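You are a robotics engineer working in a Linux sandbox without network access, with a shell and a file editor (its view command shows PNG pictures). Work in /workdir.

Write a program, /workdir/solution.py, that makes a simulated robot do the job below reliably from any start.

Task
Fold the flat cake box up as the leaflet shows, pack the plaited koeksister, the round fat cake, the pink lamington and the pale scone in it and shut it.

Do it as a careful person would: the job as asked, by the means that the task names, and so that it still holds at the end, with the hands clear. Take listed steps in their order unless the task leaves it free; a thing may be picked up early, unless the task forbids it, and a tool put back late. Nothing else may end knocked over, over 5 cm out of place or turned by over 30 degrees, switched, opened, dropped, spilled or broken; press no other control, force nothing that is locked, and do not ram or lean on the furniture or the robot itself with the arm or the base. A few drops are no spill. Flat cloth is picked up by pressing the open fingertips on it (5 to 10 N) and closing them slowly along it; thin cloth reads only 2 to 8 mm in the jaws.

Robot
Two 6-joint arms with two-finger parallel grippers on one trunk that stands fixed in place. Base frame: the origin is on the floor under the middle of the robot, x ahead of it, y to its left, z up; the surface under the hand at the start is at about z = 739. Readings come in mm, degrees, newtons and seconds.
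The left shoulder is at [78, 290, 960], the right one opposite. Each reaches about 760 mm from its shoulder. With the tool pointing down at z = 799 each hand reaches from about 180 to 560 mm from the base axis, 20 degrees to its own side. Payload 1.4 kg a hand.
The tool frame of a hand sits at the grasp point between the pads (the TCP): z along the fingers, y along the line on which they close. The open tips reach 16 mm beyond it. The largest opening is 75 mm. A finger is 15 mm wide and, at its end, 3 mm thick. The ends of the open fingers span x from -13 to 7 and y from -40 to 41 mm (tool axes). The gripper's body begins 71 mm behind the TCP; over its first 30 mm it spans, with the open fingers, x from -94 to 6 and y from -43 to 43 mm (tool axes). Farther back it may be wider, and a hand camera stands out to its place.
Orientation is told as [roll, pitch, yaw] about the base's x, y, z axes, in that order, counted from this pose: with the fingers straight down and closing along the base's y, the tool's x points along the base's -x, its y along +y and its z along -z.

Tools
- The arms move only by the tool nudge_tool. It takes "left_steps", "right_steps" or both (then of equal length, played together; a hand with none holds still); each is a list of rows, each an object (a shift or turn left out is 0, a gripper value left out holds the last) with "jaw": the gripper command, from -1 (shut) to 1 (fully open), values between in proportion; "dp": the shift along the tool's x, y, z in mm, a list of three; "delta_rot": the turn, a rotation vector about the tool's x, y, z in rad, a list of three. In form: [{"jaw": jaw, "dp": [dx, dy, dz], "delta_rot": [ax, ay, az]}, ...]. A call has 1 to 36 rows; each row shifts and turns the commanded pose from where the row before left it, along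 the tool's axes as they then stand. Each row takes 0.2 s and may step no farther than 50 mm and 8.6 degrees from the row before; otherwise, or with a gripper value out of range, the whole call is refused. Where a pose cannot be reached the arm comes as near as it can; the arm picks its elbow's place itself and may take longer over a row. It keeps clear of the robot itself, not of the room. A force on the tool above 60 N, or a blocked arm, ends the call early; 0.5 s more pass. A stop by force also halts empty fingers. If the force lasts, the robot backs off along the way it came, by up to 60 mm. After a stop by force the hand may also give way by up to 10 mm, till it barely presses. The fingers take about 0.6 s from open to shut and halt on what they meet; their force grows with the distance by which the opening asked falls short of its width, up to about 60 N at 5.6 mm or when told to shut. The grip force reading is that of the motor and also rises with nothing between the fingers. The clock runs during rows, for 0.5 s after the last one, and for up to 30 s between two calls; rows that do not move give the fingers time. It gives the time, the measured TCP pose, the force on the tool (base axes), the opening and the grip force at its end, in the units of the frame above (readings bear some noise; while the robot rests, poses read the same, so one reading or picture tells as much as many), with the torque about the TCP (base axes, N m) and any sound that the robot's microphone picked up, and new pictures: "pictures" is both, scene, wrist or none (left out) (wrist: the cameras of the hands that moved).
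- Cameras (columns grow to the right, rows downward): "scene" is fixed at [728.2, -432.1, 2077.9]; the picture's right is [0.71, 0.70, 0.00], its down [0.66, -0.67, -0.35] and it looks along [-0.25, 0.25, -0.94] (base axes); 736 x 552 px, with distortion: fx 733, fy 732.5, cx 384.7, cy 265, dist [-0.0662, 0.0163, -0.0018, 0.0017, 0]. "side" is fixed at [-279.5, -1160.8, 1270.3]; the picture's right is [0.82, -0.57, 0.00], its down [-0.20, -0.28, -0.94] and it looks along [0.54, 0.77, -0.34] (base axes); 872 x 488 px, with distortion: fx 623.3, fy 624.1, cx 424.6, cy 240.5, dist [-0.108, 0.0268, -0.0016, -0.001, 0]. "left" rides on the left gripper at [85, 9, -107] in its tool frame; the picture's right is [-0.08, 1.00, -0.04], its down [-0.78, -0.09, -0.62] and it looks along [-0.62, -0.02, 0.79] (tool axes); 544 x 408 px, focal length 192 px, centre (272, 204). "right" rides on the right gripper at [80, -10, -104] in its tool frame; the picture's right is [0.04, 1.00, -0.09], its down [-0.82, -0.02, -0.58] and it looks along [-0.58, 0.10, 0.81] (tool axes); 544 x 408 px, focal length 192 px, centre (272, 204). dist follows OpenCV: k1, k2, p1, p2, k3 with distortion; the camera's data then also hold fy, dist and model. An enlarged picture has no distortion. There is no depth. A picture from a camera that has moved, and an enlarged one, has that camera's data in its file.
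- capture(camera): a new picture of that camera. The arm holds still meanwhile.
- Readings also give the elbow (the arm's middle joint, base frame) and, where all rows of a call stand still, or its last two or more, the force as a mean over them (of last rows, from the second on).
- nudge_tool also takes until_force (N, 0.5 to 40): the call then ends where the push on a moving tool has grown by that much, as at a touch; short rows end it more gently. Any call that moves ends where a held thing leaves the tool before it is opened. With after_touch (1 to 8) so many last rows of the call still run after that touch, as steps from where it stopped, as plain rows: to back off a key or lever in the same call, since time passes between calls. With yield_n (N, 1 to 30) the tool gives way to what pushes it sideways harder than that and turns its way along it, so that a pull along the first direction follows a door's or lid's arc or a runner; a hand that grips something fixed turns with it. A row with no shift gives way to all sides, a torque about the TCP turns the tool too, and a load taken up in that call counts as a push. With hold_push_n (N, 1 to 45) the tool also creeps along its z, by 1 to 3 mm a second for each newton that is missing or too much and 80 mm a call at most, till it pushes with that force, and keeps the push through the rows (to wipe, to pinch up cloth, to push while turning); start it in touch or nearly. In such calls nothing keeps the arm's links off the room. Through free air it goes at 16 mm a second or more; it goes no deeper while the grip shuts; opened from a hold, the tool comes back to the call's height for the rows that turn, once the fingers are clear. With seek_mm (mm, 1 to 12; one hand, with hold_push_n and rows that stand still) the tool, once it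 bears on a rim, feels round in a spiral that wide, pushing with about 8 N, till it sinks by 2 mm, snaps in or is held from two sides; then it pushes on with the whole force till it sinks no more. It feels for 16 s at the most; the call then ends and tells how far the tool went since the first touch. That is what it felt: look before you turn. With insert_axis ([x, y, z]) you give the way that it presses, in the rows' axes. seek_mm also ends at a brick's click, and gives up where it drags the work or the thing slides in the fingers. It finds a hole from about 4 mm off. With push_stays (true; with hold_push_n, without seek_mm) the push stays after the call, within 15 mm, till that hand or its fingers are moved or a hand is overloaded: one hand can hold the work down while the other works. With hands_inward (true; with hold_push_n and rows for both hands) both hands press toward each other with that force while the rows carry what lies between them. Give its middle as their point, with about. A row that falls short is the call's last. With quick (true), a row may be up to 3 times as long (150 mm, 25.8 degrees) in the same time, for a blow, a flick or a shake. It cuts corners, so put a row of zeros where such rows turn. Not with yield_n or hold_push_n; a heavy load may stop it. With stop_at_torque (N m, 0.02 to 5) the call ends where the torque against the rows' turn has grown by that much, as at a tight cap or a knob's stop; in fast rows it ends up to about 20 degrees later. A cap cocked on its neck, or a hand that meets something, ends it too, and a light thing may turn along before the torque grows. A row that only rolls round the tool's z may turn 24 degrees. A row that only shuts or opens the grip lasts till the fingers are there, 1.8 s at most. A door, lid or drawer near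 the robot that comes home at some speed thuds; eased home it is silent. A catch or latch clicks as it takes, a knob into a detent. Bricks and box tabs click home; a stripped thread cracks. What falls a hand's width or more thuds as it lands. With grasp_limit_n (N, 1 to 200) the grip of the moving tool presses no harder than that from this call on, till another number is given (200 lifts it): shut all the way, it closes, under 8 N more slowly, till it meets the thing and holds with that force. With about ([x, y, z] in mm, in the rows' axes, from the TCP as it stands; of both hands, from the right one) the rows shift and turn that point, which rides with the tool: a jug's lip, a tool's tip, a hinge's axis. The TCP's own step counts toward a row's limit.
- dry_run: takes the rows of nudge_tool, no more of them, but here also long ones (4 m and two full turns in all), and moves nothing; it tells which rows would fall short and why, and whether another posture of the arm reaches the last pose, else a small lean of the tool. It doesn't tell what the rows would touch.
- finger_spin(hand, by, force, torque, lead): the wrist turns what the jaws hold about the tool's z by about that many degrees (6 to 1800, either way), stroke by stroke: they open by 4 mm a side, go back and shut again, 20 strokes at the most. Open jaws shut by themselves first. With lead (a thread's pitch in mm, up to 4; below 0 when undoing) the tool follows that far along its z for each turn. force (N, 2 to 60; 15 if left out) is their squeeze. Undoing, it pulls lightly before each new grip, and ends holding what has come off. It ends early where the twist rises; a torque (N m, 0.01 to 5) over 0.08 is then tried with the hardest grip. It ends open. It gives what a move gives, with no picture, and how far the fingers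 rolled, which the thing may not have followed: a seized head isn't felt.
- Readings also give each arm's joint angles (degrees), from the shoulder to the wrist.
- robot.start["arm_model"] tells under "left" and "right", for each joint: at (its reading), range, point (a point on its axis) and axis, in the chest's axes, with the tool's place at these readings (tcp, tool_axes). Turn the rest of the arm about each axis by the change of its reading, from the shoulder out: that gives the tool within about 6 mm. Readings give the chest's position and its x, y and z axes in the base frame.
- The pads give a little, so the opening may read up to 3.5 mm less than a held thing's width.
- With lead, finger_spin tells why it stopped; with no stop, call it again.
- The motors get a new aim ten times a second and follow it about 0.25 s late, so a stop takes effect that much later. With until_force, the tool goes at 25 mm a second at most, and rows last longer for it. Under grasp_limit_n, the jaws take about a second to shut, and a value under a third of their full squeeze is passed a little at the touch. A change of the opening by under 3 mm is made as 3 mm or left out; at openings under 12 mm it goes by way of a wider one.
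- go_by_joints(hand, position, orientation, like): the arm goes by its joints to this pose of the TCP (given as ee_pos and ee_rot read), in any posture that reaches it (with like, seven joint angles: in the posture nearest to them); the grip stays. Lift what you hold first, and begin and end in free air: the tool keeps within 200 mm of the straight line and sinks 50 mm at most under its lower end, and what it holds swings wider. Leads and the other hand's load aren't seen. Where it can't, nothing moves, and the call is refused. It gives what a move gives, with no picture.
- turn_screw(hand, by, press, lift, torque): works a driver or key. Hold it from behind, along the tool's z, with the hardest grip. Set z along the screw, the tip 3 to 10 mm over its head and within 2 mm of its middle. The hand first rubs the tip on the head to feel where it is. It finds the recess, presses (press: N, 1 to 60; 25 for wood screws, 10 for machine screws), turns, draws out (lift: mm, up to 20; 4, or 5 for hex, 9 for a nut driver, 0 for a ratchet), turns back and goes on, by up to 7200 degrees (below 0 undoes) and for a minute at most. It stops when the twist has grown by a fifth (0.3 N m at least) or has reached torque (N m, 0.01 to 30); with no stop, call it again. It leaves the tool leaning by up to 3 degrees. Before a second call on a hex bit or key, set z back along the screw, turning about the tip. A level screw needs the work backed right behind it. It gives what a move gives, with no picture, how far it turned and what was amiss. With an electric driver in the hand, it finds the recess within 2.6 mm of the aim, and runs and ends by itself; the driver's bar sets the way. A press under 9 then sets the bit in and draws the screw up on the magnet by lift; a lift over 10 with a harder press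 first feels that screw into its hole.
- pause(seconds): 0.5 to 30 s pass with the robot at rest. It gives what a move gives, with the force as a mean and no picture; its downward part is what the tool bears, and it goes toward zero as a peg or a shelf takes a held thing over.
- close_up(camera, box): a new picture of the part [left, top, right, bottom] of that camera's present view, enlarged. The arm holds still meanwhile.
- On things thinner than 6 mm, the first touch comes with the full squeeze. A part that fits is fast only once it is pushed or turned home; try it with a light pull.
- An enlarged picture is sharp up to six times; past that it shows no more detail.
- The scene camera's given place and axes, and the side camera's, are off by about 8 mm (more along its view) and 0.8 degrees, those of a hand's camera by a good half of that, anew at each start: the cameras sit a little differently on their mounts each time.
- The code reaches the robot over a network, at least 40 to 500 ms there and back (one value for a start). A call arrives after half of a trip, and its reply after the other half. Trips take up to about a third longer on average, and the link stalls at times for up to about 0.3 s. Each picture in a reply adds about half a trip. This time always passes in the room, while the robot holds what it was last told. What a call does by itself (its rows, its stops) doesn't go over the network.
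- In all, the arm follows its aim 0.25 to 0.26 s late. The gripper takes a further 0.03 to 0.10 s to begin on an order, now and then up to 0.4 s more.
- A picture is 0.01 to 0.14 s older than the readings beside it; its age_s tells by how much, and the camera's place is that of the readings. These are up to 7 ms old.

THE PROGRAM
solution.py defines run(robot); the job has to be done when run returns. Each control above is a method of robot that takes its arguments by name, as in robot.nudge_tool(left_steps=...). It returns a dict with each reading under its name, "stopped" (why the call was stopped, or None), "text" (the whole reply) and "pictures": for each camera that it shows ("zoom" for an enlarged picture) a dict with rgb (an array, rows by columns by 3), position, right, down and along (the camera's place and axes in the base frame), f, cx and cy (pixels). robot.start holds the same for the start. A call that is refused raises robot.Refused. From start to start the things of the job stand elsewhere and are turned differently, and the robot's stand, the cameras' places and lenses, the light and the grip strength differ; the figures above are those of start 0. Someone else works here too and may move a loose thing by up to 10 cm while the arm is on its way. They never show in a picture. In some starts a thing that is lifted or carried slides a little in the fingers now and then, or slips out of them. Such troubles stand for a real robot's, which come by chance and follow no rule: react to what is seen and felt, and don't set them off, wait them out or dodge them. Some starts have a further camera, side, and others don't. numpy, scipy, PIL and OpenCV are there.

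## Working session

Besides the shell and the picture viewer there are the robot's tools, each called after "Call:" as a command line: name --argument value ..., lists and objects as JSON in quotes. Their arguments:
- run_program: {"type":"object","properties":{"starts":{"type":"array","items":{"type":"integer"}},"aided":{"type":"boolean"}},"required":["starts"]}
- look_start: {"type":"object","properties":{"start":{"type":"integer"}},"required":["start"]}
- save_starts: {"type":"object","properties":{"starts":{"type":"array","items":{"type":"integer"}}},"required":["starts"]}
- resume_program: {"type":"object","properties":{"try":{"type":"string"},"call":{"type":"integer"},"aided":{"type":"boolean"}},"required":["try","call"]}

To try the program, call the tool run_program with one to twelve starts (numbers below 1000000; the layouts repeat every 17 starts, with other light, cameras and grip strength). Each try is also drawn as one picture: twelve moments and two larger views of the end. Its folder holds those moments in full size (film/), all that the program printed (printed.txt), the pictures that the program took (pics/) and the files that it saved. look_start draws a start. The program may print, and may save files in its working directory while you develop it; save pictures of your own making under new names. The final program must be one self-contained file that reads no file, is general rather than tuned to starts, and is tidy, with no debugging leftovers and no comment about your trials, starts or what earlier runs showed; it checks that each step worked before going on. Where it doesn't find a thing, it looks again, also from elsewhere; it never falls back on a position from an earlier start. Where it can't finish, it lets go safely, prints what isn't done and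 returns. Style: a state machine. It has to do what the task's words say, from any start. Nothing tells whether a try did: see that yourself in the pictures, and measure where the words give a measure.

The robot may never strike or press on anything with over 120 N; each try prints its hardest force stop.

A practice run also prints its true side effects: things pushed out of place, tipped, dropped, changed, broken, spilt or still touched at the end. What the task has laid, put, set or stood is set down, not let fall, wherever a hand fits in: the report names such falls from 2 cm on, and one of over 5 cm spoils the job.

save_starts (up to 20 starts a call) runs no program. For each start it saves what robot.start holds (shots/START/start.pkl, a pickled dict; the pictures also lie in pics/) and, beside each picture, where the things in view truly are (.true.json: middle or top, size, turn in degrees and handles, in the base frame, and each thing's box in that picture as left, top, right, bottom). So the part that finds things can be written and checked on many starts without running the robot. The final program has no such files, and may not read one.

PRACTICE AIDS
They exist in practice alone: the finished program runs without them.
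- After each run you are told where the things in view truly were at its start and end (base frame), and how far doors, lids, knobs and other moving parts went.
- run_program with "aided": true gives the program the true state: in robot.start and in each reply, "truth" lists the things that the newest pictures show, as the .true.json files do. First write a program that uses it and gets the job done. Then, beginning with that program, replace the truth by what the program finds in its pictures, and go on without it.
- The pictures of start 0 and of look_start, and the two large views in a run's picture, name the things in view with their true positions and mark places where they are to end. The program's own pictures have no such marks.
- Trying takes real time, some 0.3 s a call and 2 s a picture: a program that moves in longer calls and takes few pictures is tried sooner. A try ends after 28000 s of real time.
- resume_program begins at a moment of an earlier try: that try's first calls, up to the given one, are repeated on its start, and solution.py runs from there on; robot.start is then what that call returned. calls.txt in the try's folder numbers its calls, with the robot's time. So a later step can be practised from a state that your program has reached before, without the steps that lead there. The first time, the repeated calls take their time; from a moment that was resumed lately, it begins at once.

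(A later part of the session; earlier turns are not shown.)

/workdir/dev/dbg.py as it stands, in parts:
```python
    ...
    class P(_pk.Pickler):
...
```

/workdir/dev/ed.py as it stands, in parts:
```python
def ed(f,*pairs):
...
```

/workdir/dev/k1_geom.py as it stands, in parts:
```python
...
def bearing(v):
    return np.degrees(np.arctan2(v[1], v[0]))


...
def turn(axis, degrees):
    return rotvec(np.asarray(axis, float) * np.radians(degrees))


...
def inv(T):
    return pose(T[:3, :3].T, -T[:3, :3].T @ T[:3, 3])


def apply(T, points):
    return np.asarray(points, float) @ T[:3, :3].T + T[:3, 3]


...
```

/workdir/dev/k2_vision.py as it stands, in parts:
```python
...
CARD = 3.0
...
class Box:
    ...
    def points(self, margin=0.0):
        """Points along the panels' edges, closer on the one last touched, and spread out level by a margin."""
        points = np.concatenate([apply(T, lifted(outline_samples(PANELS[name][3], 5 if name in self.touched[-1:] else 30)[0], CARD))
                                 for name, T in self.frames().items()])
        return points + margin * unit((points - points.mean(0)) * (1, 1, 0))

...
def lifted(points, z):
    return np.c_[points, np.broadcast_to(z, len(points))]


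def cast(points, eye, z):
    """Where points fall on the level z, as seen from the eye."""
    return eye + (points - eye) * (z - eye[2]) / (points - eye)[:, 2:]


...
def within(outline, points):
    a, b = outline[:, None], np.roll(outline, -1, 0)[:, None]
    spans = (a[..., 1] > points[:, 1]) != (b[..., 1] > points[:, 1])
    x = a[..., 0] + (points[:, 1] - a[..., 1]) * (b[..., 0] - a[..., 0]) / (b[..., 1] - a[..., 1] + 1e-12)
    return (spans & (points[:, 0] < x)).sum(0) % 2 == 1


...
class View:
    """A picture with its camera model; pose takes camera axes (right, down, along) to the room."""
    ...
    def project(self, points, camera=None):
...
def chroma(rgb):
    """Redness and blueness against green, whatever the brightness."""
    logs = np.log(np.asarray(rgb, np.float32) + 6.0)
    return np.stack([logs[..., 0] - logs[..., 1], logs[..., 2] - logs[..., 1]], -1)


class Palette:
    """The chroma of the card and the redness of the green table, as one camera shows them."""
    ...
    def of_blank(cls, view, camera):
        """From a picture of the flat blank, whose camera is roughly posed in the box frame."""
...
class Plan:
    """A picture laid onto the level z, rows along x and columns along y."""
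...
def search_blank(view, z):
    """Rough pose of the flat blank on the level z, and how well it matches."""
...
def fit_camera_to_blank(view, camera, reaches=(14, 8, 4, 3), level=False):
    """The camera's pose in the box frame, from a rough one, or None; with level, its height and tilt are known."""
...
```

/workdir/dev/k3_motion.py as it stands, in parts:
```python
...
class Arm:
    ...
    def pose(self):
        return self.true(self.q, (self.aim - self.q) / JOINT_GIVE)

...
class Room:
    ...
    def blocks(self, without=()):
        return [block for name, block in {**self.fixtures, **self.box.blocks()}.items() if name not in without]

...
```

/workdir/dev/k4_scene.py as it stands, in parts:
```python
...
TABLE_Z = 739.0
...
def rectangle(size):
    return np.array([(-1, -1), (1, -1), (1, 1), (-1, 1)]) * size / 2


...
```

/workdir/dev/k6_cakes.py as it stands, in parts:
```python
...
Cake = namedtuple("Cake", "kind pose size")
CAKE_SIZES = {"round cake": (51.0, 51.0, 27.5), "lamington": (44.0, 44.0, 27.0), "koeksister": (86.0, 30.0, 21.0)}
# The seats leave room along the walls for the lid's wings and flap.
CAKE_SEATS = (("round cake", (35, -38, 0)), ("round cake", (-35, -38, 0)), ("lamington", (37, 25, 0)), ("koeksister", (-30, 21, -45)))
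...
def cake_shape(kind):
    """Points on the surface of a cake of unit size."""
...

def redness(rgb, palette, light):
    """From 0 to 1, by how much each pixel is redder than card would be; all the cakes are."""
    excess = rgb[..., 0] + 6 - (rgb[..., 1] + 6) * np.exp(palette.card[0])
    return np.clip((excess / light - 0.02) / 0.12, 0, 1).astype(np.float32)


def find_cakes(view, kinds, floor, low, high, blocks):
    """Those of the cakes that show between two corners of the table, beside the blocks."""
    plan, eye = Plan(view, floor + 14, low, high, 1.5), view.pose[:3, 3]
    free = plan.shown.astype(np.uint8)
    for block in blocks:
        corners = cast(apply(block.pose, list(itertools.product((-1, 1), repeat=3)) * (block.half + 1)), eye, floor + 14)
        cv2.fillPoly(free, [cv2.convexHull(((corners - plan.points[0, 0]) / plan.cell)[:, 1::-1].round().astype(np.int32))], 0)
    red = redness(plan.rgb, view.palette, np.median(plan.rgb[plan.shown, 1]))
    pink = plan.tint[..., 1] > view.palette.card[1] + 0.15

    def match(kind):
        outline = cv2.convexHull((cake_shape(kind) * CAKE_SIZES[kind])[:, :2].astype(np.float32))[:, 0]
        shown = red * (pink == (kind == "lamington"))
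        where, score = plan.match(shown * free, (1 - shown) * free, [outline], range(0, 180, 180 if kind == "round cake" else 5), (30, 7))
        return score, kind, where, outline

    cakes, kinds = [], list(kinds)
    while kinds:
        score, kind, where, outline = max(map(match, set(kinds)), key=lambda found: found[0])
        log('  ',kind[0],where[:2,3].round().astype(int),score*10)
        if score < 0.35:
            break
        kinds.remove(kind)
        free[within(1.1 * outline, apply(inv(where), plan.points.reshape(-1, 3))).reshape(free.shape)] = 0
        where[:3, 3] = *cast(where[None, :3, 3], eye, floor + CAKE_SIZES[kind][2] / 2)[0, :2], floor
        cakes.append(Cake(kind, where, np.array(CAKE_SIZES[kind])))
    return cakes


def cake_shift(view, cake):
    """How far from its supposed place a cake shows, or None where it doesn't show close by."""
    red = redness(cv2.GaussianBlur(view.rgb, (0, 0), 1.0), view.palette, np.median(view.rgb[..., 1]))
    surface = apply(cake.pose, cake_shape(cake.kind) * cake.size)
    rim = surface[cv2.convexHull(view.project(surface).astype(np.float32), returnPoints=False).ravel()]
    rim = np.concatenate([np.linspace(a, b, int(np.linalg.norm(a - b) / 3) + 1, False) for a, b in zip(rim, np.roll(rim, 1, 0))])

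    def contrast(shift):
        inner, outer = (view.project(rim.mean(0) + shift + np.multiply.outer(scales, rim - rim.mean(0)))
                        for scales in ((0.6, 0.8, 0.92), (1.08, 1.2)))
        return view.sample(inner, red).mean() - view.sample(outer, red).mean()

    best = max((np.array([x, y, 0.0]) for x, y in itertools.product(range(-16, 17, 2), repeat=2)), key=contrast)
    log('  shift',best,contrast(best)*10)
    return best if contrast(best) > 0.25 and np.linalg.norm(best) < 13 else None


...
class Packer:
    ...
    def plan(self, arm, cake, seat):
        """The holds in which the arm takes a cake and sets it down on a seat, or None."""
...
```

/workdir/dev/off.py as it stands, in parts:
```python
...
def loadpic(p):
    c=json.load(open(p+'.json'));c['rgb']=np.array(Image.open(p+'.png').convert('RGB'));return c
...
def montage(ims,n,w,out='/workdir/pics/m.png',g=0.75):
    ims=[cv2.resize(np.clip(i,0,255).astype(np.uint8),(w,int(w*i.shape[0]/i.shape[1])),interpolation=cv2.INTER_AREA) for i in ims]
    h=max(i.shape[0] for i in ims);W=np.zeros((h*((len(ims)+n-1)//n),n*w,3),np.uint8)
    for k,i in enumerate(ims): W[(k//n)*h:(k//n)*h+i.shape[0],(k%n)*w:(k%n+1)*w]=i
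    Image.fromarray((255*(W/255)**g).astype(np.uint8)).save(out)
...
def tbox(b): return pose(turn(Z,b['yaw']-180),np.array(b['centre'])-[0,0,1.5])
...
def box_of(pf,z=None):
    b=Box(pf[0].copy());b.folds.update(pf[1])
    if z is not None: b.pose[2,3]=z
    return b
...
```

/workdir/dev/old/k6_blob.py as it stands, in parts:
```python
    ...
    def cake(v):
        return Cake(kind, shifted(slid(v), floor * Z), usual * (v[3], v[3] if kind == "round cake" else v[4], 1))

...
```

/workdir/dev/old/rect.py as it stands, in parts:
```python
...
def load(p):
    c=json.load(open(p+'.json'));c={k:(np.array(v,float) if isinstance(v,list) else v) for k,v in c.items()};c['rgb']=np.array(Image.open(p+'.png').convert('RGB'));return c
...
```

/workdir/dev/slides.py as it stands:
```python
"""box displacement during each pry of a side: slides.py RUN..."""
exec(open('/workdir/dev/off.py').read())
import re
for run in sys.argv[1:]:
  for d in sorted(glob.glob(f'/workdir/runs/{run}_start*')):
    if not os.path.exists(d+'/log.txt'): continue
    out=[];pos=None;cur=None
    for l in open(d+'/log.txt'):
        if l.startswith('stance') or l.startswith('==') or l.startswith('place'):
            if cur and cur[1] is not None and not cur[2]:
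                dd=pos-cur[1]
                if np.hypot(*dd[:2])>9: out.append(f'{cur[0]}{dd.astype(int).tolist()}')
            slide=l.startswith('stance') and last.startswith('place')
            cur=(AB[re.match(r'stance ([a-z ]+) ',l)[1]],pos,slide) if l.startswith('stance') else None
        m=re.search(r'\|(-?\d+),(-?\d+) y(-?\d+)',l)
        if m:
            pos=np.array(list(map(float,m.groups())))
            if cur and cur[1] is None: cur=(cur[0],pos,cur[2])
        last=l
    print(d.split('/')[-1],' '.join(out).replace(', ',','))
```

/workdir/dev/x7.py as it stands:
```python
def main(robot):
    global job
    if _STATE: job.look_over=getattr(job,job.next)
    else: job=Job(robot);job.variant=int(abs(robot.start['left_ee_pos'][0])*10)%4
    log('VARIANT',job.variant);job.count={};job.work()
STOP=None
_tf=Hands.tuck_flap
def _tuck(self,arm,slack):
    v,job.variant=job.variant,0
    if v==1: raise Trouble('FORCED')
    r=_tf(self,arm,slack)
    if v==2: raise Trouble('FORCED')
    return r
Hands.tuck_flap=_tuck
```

```bash
cd /workdir && sed -n 1,215p dev/k2_vision.py | awk '/^class Box|^def chroma|^class Palette|^class View|^class Plan|^def cast/{f=1;print;next} /^(def|class) /{f=0} f'
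```

```text
class Box:
    """Where the box lies and how far each crease is folded."""

    def __init__(self, where):
        self.pose = where
        self.folds, self.touched, self.locked = dict.fromkeys(PANELS, 0.0), [], False

    def fast(self):
        """The panels whose folds can't have changed."""
        return [name for name in (*WALLS, *WINGS, "flap") if name not in self.touched] + list(LOCKED_PANELS if self.locked else ())

    def frames(self):
        return {name: self.pose @ T for name, T in panel_poses(self.folds).items()}

    def points(self, margin=0.0):
        """Points along the panels' edges, closer on the one last touched, and spread out level by a margin."""
        points = np.concatenate([apply(T, lifted(outline_samples(PANELS[name][3], 5 if name in self.touched[-1:] else 30)[0], CARD))
                                 for name, T in self.frames().items()])
        return points + margin * unit((points - points.mean(0)) * (1, 1, 0))

    def blocks(self):
        blocks = {}
        for name, frame in self.frames().items():
            low, high = PANELS[name][3].min(0), PANELS[name][3].max(0)
            blocks[name] = Block(frame @ pose(p=(*(low + high) / 2, CARD / 2)), np.r_[high - low, CARD] / 2)
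        return blocks


def cast(points, eye, z):
    """Where points fall on the level z, as seen from the eye."""
    return eye + (points - eye) * (z - eye[2]) / (points - eye)[:, 2:]


class View:
    """A picture with its camera model; pose takes camera axes (right, down, along) to the room."""

    def __init__(self, picture, palette=None):
        self.rgb, self.palette = np.asarray(picture["rgb"], np.float32), palette
        self.focal = np.array([picture["f"], picture.get("fy", picture["f"])], float)
        self.centre = np.array([picture["cx"], picture["cy"]], float) - 0.5
        self.distortion = np.array(picture.get("dist", np.zeros(5)), float)
        axes = Rotation.from_matrix(np.array([picture[k] for k in ("right", "down", "along")]).T).as_matrix()
        self.pose = pose(axes, picture["position"])

    def project(self, points, camera=None):
        p = apply(inv(self.pose if camera is None else camera), points)
        depth = np.maximum(p[..., 2], 1.0)
        x, y = p[..., 0] / depth, p[..., 1] / depth
        if self.distortion.any():
            k1, k2, p1, p2, k3 = self.distortion
            r = np.minimum(x * x + y * y, 1.6)
            gain = 1 + k1 * r + k2 * r ** 2 + k3 * r ** 3
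            x, y = x * gain + 2 * p1 * x * y + p2 * (r + 2 * x * x), y * gain + p1 * (r + 2 * y * y) + 2 * p2 * x * y
        return np.stack([x, y], -1) * self.focal + self.centre

    def shows(self, pixels, margin=2):
        size = np.array(self.rgb.shape[1::-1])
        return ((pixels >= margin) & (pixels <= size - 1 - margin)).all(-1)

    def sample(self, pixels, image=None):
        grid = np.clip(pixels, -9, 9999).astype(np.float32)
        grid = grid[None] if grid.ndim == 2 else grid
        values = cv2.remap(self.rgb if image is None else image, grid[..., 0], grid[..., 1], cv2.INTER_LINEAR)
        return values[0] if np.ndim(pixels) == 2 else values


def chroma(rgb):
    """Redness and blueness against green, whatever the brightness."""
    logs = np.log(np.asarray(rgb, np.float32) + 6.0)
    return np.stack([logs[..., 0] - logs[..., 1], logs[..., 2] - logs[..., 1]], -1)


class Palette:
    """The chroma of the card and the redness of the green table, as one camera shows them."""

    def __init__(self, card, table):
        self.card, self.table = np.asarray(card), table

    @classmethod
    def of_blank(cls, view, camera):
        """From a picture of the flat blank, whose camera is roughly posed in the box frame."""
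        inner, outer = (view.project(lifted(RIM + out * RIM_NORMALS, CARD), camera) for out in (-30, 20))
        inner, outer = (chroma(view.sample(pixels))[view.shows(pixels)] for pixels in (inner, outer))
        if min(len(inner), len(outer)) < 20:
            raise Trouble("the flat box is out of view")
        warmth = inner[:, 0] - inner[:, 1]
        card = np.median(inner[warmth >= np.percentile(warmth, 80) - 0.1], 0)
        return cls(card, min(np.percentile(outer[:, 0], 30), card[0] - 0.24))

    def is_table(self, tint):
        return tint[..., 0] < (self.table + self.card[0] - 0.12) / 2

    def is_card(self, tint):
        warmth, own = tint[..., 0] - tint[..., 1], self.card[0] - self.card[1]
        return (warmth > max(0.55 * own, own - 0.18)) & (tint[..., 0] > self.card[0] - 0.14)


class Plan:
    """A picture laid onto the level z, rows along x and columns along y."""

    def __init__(self, view, z, low=(-200, -1000), high=(1200, 750), cell=4.0):
        x, y = np.meshgrid(np.arange(low[0], high[0], cell), np.arange(low[1], high[1], cell), indexing="ij")
        self.cell, self.points = cell, np.stack([x, y, np.full(x.shape, z)], -1)
        pixels = view.project(self.points)
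        self.shown = view.shows(pixels)
        self.rgb = cv2.GaussianBlur(view.sample(pixels), (0, 0), 0.8)
        self.tint = chroma(self.rgb)

    def match(self, inside, outside, outlines, angles, depths=(32, 20), face=None):
        """The pose at which outlines best part two masks, and how well (1 at best); face limits this to one side."""
        half = int((np.linalg.norm(np.concatenate(outlines), axis=1).max() + depths[1]) / self.cell) + 1
        grid = np.stack(np.meshgrid(*[np.arange(-half, half + 1) * self.cell] * 2, indexing="ij"), -1)
        shape = ndimage.binary_closing(np.any([within(o, grid.reshape(-1, 2)) for o in outlines], 0).reshape(grid.shape[:2]))
        inner = shape & (ndimage.distance_transform_edt(shape) * self.cell <= depths[0])
```

```bash
cd /workdir
cat > dev/mkcakes.py <<'E'
"""test set of scene/hand views with true cakes -> dev/cakes.pkl"""
exec(open('/workdir/dev/off.py').read())
CK={'plaited koeksister':'koeksister','round fat cake':'round cake','pink lamington':'lamington','pale scone':'round cake'}
SHORT={'front wall':'front','wall top':'top','inner wall':'inner','back wall':'back','lid':'lid','lid flap':'flap','right side':'near side','left side':'far side','right front ear':'near front ear','left front ear':'far front ear','right back ear':'near back ear','left back ear':'far back ear','right lid wing':'near wing','left lid wing':'far wing'}
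S=[]
for run in sys.argv[1:]:
  for d in sorted(glob.glob(f'/workdir/runs/{run}_start*')):
    if not os.path.exists(d+'/rec.pkl'): continue
    R=pickle.load(open(d+'/rec.pkl','rb'));fs=sorted(f[:-4] for f in glob.glob(d+'/pics/*.png'));P=[r for r in R if r['tool'] in('capture','close_up')]
    for r,f in zip(P[::-1],fs[::-1]): r['pic']=f
    whole,view=View(loadpic(P[0]['pic'])),View(loadpic(P[1]['pic']));view.pose=whole.pose
    camera=fit_camera_to_blank(view,inv(search_blank(whole,TABLE_Z)[0])@view.pose);seen=view.pose@inv(camera)
    B=pose(turn(Z,bearing(seen[:,0])),(*seen[:2,3],(2*TABLE_Z+seen[2,3])/3));W=B@inv(tbox(P[1]['truth']['flat cake box']));pal=Palette.of_blank(view,camera);n=0
    for i,r in enumerate(R[:-1]):
        if r['tool']=='close_up' and r['kw']['camera']=='scene' and i>200 and R[i+1]['kw'].get('camera')!='right' and r['truth'].get('flat cake box lid flap',{}).get('now',0)>45 and r['truth'].get('flat cake box lid',{}).get('now',0)<20:
            folds={v:r['truth'].get('flat cake box '+k,{'now':0})['now'] for k,v in SHORT.items()};folds['back']=max(folds['back'],26)
            S.append(dict(run=d[14:],n=r['n'],pic=r['pic'],pose=B@camera,pal=(pal.card,pal.table),box=(W@tbox(r['truth']['flat cake box']),folds),
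              cakes=[(v,apply(W,r['truth'][k]['centre']),r['truth'][k]['yaw']+bearing(W[:,0]),r['truth'][k].get('tilt',0),np.array(r['truth'][k]['size'])) for k,v in CK.items()]));n+=1
    print(d[14:],n,pal.card,end='; ')
pickle.dump(S,open('/workdir/dev/cakes.pkl','wb'))
E
python3 dev/mkcakes.py 070 074 075; sed -n 215,232p dev/k2_vision.py
```

```text
070_start1 8 [ 0.25 -0.18]; 070_start10 0 [ 0.12 -0.22]; 070_start11 5 [ 0.11 -0.27]; 070_start13 5 [ 0.06 -0.19]; 070_start2 8 [ 0.14 -0.26]; 070_start3 8 [ 0.16 -0.25]; 070_start4 5 [ 0.19 -0.26]; 070_start5 5 [ 0.13 -0.29]; 070_start6 0 [ 0.16 -0.15]; 070_start7 10 [ 0.18 -0.32]; 070_start8 7 [ 0.15 -0.24]; 070_start9 5 [ 0.28 -0.42]; 074_start10 7 [ 0.12 -0.22]; 074_start1020 5 [ 0.11 -0.17]; 074_start14 5 [ 0.15 -0.19]; 074_start15 6 [ 0.23 -0.34]; 074_start16 5 [ 0.23 -0.18]; 074_start3 8 [ 0.16 -0.25]; 074_start4321 9 [ 0.16 -0.28]; 074_start55555 0 [ 0.22 -0.19]; 074_start6 8 [ 0.16 -0.15]; 074_start7 9 [ 0.18 -0.32]; 075_start102 11 [ 0.11 -0.23]; 075_start103 8 [ 0.15 -0.23]; 075_start104 0 [ 0.1  -0.17]; 075_start107 5 [ 0.21 -0.45]; 075_start108 6 [ 0.21 -0.21]; 075_start109 5 [ 0.21 -0.17]; 075_start114 8 [ 0.1  -0.16]; 075_start118 5 [ 0.14 -0.25]; 075_start55555 5 [ 0.22 -0.19];         inner = shape & (ndimage.distance_transform_edt(shape) * self.cell <= depths[0])
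        outer = ~shape & (ndimage.distance_transform_edt(~shape) * self.cell <= depths[1])
        if face is not None:
            outer &= grid @ face > 0
        pattern = (inner / inner.sum() - outer / outer.sum()).astype(np.float32) / 2
        signed = (inside.astype(np.float32) - outside) * self.shown
        best = (None, -1.0)
        for angle in angles:
            turned = cv2.warpAffine(pattern, cv2.getRotationMatrix2D((half, half), angle, 1), pattern.shape)
            _, score, _, (column, row) = cv2.minMaxLoc(cv2.matchTemplate(signed, turned, cv2.TM_CCORR))
            if score > best[1]:
                best = (pose(turn(Z, angle), self.points[row + half, column + half]), score)
        return best


def search_blank(view, z):
    """Rough pose of the flat blank on the level z, and how well it matches."""
    plan = Plan(view, z)
```

```bash
cd /workdir && cat > /tmp/a.py <<'E'
exec(open('/workdir/dev/off.py').read())
S=pickle.load(open('/workdir/dev/cakes.pkl','rb'))
last={}
for L in S: last[L['run']]=L
ims=[]
for k in ('075_start102','070_start9','075_start107','070_start13','075_start114','074_start16'):
    L=last[k];v=View(loadpic(L['pic']),Palette(*L['pal']));v.pose=L['pose'];c=L['box'][0][:3,3]
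    p=Plan(v,c[2]+17,c-120,c+120,1.0);light=np.median(v.rgb[...,1])
    g=lambda x:np.repeat(np.clip(x,0,1)[...,None],3,2)*255
    ims+=[(p.rgb/255)**.75*255,g(redness(p.rgb,v.palette,light)),g((p.tint[...,0]-v.palette.card[0])/0.5)]
montage(ims,6,240,g=1)
E
python3 /tmp/a.py
```

```text
(no output)
```

View /workdir/pics/m.png

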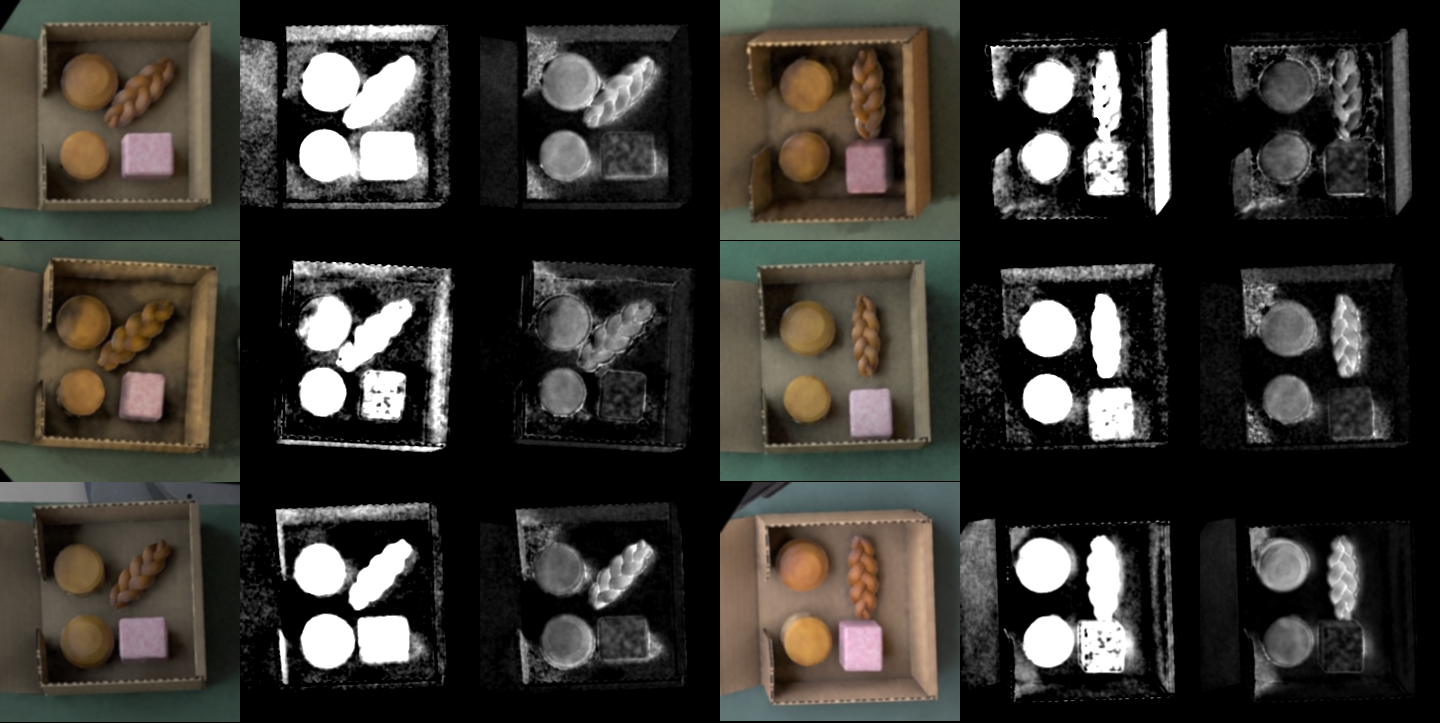

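```bash
cd /workdir && cat dev/ed.py && cat > dev/tc.py <<'E'
"""cake finder test"""
import os;os.environ['OMP_NUM_THREADS']=os.environ['OPENBLAS_NUM_THREADS']='1'
exec(open('/workdir/dev/off.py').read());cv2.setNumThreads(1)
S=pickle.load(open('/workdir/dev/cakes.pkl','rb'));SC=[]
def log(*a):
    if len(a)==4 and a[0]=='  ': SC.append(a[3]/10)
def one(L):
    SC.clear();v=View(loadpic(L['pic']),Palette(*L['pal']));v.pose=L['pose'];b=box_of(L['box']);P=np.array([c[1] for c in L['cakes']]+[b.pose[:3,3]])
    got=find_cakes(v,[k for k,_ in CAKE_SEATS],b.pose[2,3]+CARD,P.min(0)-200,P.max(0)+200,[x for k,x in b.blocks().items() if k!='bottom']);out=[]
    for kind,c,yaw,tilt,size in L['cakes']:
        m=[(np.linalg.norm((g.pose[:3,3]-c)[:2]),g,s) for g,s in zip(got,SC) if g.kind==kind];inb=(np.abs(apply(inv(b.pose),c))<80).all()
        if not m: out.append((kind,inb,99,0,0,tilt,(0,0)));continue
        d,g,s=min(m,key=lambda x:x[0]);per={'round cake':1e-9,'lamington':90,'koeksister':180}[kind]
        out.append((kind,inb,d,abs((bearing(g.pose[:,0])-yaw+per/2)%per-per/2),s,tilt,(g.pose[:3,3]-c)[:2]))
    return out
if __name__=='__main__':
    import multiprocessing as mp
    with mp.Pool(2) as p: R=p.map(one,S)
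    for L,o in zip(S,R):
        bad=[f'{k[0]}{"B" if i else ""} d{d:.0f} a{a:.0f} s{s:.2f} t{t}' for k,i,d,a,s,t,_ in o if d>7 or a>12 or s<0.45]
        if bad: print(L['run'],L['n'],*bad)
    for kind in CAKE_SIZES:
        for inb in(0,1):
            A=np.array([(*x[2:5],*x[6]) for o in R for x in o if x[0]==kind and x[1]==inb and x[2]<30]);print(kind,inb,len(A),'d',np.percentile(A[:,0],(50,90,100)),'a',np.percentile(A[:,1],(50,90,100)),'s',np.percentile(A[:,2],(0,10,50)),A[:,3:].mean(0))
E
time python3 dev/tc.py | tail -22
```

```text
def ed(f,*pairs):
    import glob
    p=glob.glob(f'/workdir/dev/{f}*.py')[0];s=open(p).read()
    for a,b in zip(pairs[::2],pairs[1::2]):
        if isinstance(a,tuple): i=s.index(a[0]);a=s[i:s.index(a[1],i+1) if a[1] else len(s)]
        assert s.count(a)==1,(s.count(a),a)
        s=s.replace(a,b)
    open(p,'w').write(s)
075_start102 568 rB d7 a0 s0.40 t0
075_start102 580 rB d7 a0 s0.40 t0 l d11 a3 s0.51 t0
075_start102 597 rB d7 a0 s0.39 t0
075_start102 614 kB d99 a0 s0.00 t0 rB d68 a0 s0.43 t0
075_start102 626 kB d99 a0 s0.00 t0 rB d68 a0 s0.43 t0
075_start102 638 kB d99 a0 s0.00 t0 rB d68 a0 s0.44 t0
075_start102 650 kB d99 a0 s0.00 t0 rB d68 a0 s0.42 t0
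075_start102 662 kB d99 a0 s0.00 t0 rB d68 a0 s0.43 t0
075_start107 511 k d8 a4 s0.65 t0
075_start108 503 l d7 a4 s0.68 t0
075_start108 520 l d7 a4 s0.68 t0
075_start108 541 lB d3 a26 s0.60 t90
075_start108 554 lB d2 a31 s0.60 t90
075_start108 567 lB d3 a26 s0.61 t90
075_start108 580 lB d3 a26 s0.60 t90
075_start114 522 l d8 a3 s0.70 t0
round cake 0 123 d [2.98 5.08 7.5 ] a [0. 0. 0.] s [0.51 0.59 0.85] [-0.53 -0.77]
round cake 1 234 d [2.02 4.91 7.63] a [0. 0. 0.] s [0.38 0.48 0.72] [0.37 0.57]
lamington 0 83 d [ 3.78  7.27 11.45] a [2.06 4.3  7.58] s [0.51 0.55 0.7 ] [ 0.29 -0.06]
lamington 1 98 d [2.   5.33 7.5 ] a [ 2.08  5.59 31.  ] s [0.45 0.6  0.71] [-1.18  0.09]
koeksister 0 118 d [1.93 3.73 7.54] a [1.42 2.4  3.61] s [0.65 0.71 0.82] [-0.27 -1.04]
koeksister 1 57 d [2.03 5.52 6.1 ] a [1.66 4.75 7.08] s [0.46 0.54 0.62] [-0.02 -1.1 ]
real	0m37.743s
user	1m5.976s
sys	0m6.001s
```

```bash
cd /workdir && cp -r dev /tmp/dev_075 && python3 - <<'E'
exec(open('dev/ed.py').read())
ed('k6',('def redness(','def find_cakes'),'''def cake_colour(rgb, palette, pink, among, count):
    """From 0 to 1, by how much each pixel is pinker, or else redder, than card; so many among the given pixels show cake."""
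    red, blue = np.moveaxis(rgb[..., ::2] + 6 - (rgb[..., 1:2] + 6) * np.exp(palette.card), -1, 0)
    excess = (red + 0.6 * pink * blue) * (pink == (chroma(rgb)[..., 1] > palette.card[1] + 0.15))
    full = max([4.0, 0.12 * np.median(rgb[rgb[..., 1] > 0, 1]), *np.sort(excess[among])[-count:][:1]])
    return np.clip((excess / full - 0.15) / 0.35, 0, 1).astype(np.float32)


''',('    red = redness(plan.rgb','    def match'),'\n',
'''        shown = red * (pink == (kind == "lamington"))
''','''        shown = cake_colour(plan.rgb, view.palette, kind == "lamington", free > 0, 400)
''',
('    red = redness(cv2','    rim = surface['),'''    surface = apply(cake.pose, cake_shape(cake.kind) * cake.size)
''',
'''
    def contrast(shift):''','''    near = cv2.fillPoly(np.zeros(view.rgb.shape[:2], np.uint8), [view.project(1.5 * rim - rim.mean(0) / 2).astype(np.int32)], 1) > 0
    red = cake_colour(cv2.GaussianBlur(view.rgb, (0, 0), 1.0), view.palette, cake.kind == "lamington", near, near.sum() // 7)

    def contrast(shift):''')
E
python3 dev/tc.py | tail -22
```

```text
074_start1020 548 l d9 a2 s0.50 t0
074_start15 516 l d7 a1 s0.51 t0
074_start15 533 l d7 a1 s0.51 t0
074_start16 531 l d8 a2 s0.71 t0
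074_start16 548 l d8 a2 s0.70 t0
074_start16 565 l d8 a2 s0.70 t0
075_start102 513 r d7 a0 s0.55 t0
075_start102 530 r d8 a0 s0.55 t0
075_start103 554 lB d7 a1 s0.69 t0
075_start108 503 l d8 a4 s0.66 t0
075_start108 520 l d12 a4 s0.66 t0
075_start108 541 lB d2 a26 s0.61 t90
075_start108 554 lB d2 a26 s0.61 t90
075_start108 567 lB d3 a21 s0.62 t90
075_start108 580 lB d3 a21 s0.61 t90
075_start114 522 l d8 a3 s0.67 t0
round cake 0 123 d [2.87 4.66 7.5 ] a [0. 0. 0.] s [0.55 0.67 0.9 ] [-0.42 -0.7 ]
round cake 1 239 d [1.8  4.28 6.4 ] a [0. 0. 0.] s [0.51 0.6  0.86] [0.39 1.13]
lamington 0 83 d [ 4.89  8.21 12.86] a [2.04 3.42 4.61] s [0.5  0.51 0.66] [0.38 0.07]
lamington 1 98 d [2.29 5.59 7.5 ] a [ 1.42  4.54 26.  ] s [0.56 0.62 0.74] [-0.78 -0.54]
koeksister 0 118 d [2.07 3.84 5.57] a [1.42 2.27 3.59] s [0.74 0.79 0.84] [-0.47 -1.11]
koeksister 1 63 d [1.51 2.86 4.21] a [1.28 2.08 4.42] s [0.63 0.69 0.77] [ 0.9  -0.18]
```

```bash
cd /workdir && cat > /tmp/a.py <<'E'
exec(open('/workdir/dev/off.py').read())
S={(L['run'],L['n']):L for L in pickle.load(open('/workdir/dev/cakes.pkl','rb'))}
ims=[]
for k in (('074_start1020',548),('074_start15',516),('074_start16',531),('075_start108',520),('075_start114',522),('075_start108',541)):
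    L=S[k];v=View(loadpic(L['pic']),Palette(*L['pal']));v.pose=L['pose'];_,c,yaw,_,size=L['cakes'][2]
    p=Plan(v,c[2],c-60,c+60,0.5)
    g=lambda x:np.repeat(np.clip(x,0,1)[...,None],3,2)*255
    im=np.ascontiguousarray((p.rgb/255)**.75*255)
    for z in(-.5,.5): cv2.polylines(im,[((cast(apply(pose(turn(Z,yaw),c),lifted(rectangle(size[:2]),z*size[2])),v.pose[:3,3],c[2])-p.points[0,0])*2)[:,1::-1].astype(np.int32)],True,(255,255,0))
    ims+=[im,g(cake_colour(p.rgb,v.palette,True,p.shown,3600))]
montage(ims,6,240,g=1)
E
python3 /tmp/a.py
```

```text
(no output)
```

View /workdir/pics/m.png

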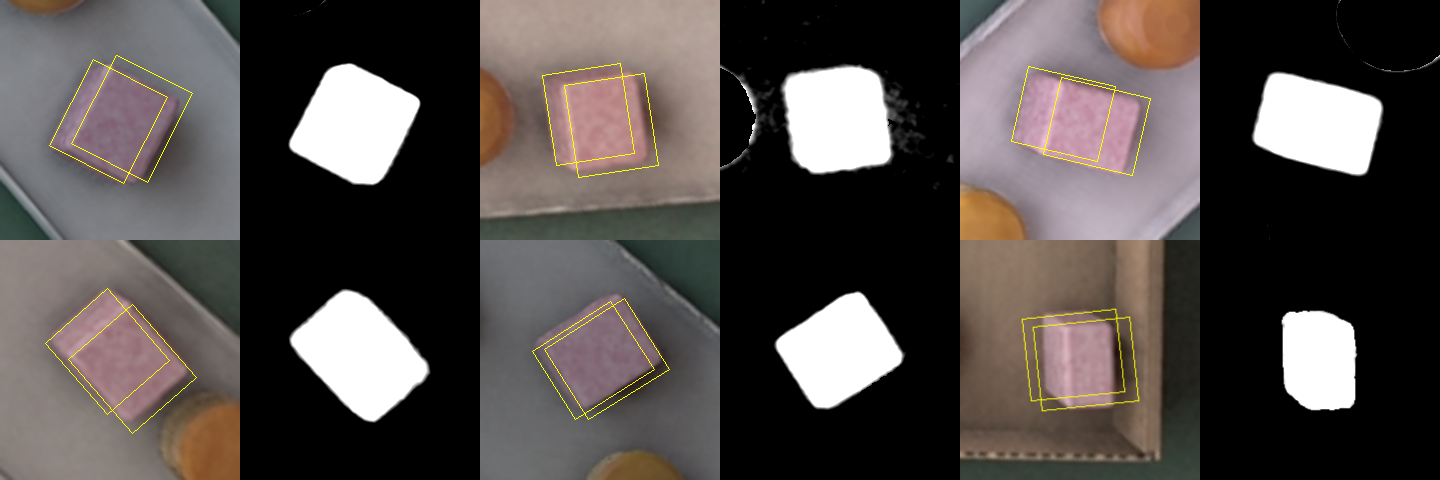

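```bash
cd /workdir && python3 - <<'E'
exec(open('dev/ed.py').read())
ed('k6',('CAKE_SIZES = {','# The seats'),'''# Length, width and height; the lamington may also stand on a narrow face.
CAKE_SIZES = {"round cake": ((48, 48, 26), (54, 54, 29)), "koeksister": ((86, 30, 21),),
              "lamington": ((48, 42, 27), (44, 39, 26), (41, 27, 46), (46, 27, 41))}
''',('    def match(kind):','def cake_shift'),'''    def match(kind, outline, angles):
        shown = colours[kind == "lamington"]
        return plan.match(shown * free, (1 - shown) * free, [hull(outline)], angles, (30, 7))[::-1]

    def refit(cake):
        """How well a cake's outline fits as it would show from the eye, the cake where it fits best, and that outline."""
        outline = cast(apply(cake.pose, cake_shape(cake.kind) * cake.size), eye, floor + 14) - cake.pose[:3, 3]
        score, where = match(cake.kind, outline, [0])
        return score, cake._replace(pose=pose(cake.pose[:3, :3], (*where[:2, 3], floor))), hull(1.06 * outline + where[:3, 3])

    cakes, kinds = [], list(kinds)
    angles = {kind: range(0, 180, 180 if kind == "round cake" else 5) for kind in kinds}
    while kinds:
        colours = [cake_colour(plan.rgb, view.palette, pink, free > 0, 400) for pink in (False, True)]
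        _, where, kind = max(((*match(kind, cake_shape(kind) * CAKE_SIZES[kind][0], angles[kind]), kind) for kind in set(kinds)),
                             key=lambda found: found[0])
        score, cake, outline = max((refit(Cake(kind, pose(turn(Z, angle), (*where[:2, 3], floor)), np.array(size)))
                                    for size in CAKE_SIZES[kind] for angle in angles[kind]), key=lambda found: found[0])
        log('  ',kind[0],np.r_[cake.pose[:2,3],cake.size[2]].round().astype(int),score*10)
        if score < 0.42:
            break
        kinds.remove(kind)
        free[within(outline, plan.points.reshape(-1, 3)).reshape(free.shape)] = 0
        cakes.append(cake)
    return cakes


''','''def cake_colour(''','''def hull(points):
    return cv2.convexHull(points[:, :2].astype(np.float32))[:, 0]


def cake_colour(''')
E
sed -i 's/(g.pose\[:3,3\]-c)\[:2\]))$/(g.pose[:3,3]-c)[:2]))\n        if (g.size[2]>35)!=(45<tilt<135): print("STANDING?",L["run"],L["n"],g.size,tilt)/' dev/tc.py; time python3 dev/tc.py | tail -22
```

```text
075_start107 511 k d8 a4 s0.77 t0
round cake 0 123 d [2.51 4.8  6.78] a [0. 0. 0.] s [0.81 0.87 0.9 ] [-0.2   0.63]
round cake 1 239 d [2.23 3.9  5.56] a [0. 0. 0.] s [0.68 0.78 0.87] [0.16 1.36]
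koeksister 0 118 d [2.08 3.99 8.41] a [1.42 2.27 3.59] s [0.76 0.83 0.86] [-0.58 -1.04]
koeksister 1 63 d [1.35 2.73 4.97] a [1.28 2.08 3.48] s [0.62 0.66 0.79] [ 0.89 -0.37]
lamington 0 83 d [2.24 3.44 5.42] a [1.73 2.89 3.62] s [0.87 0.88 0.91] [ 0.05 -1.2 ]
lamington 1 98 d [1.55 2.3  3.61] a [1.42 3.66 6.  ] s [0.75 0.82 0.9 ] [-0.74 -0.77]
real	1m24.755s
user	2m37.908s
sys	0m7.362s
```

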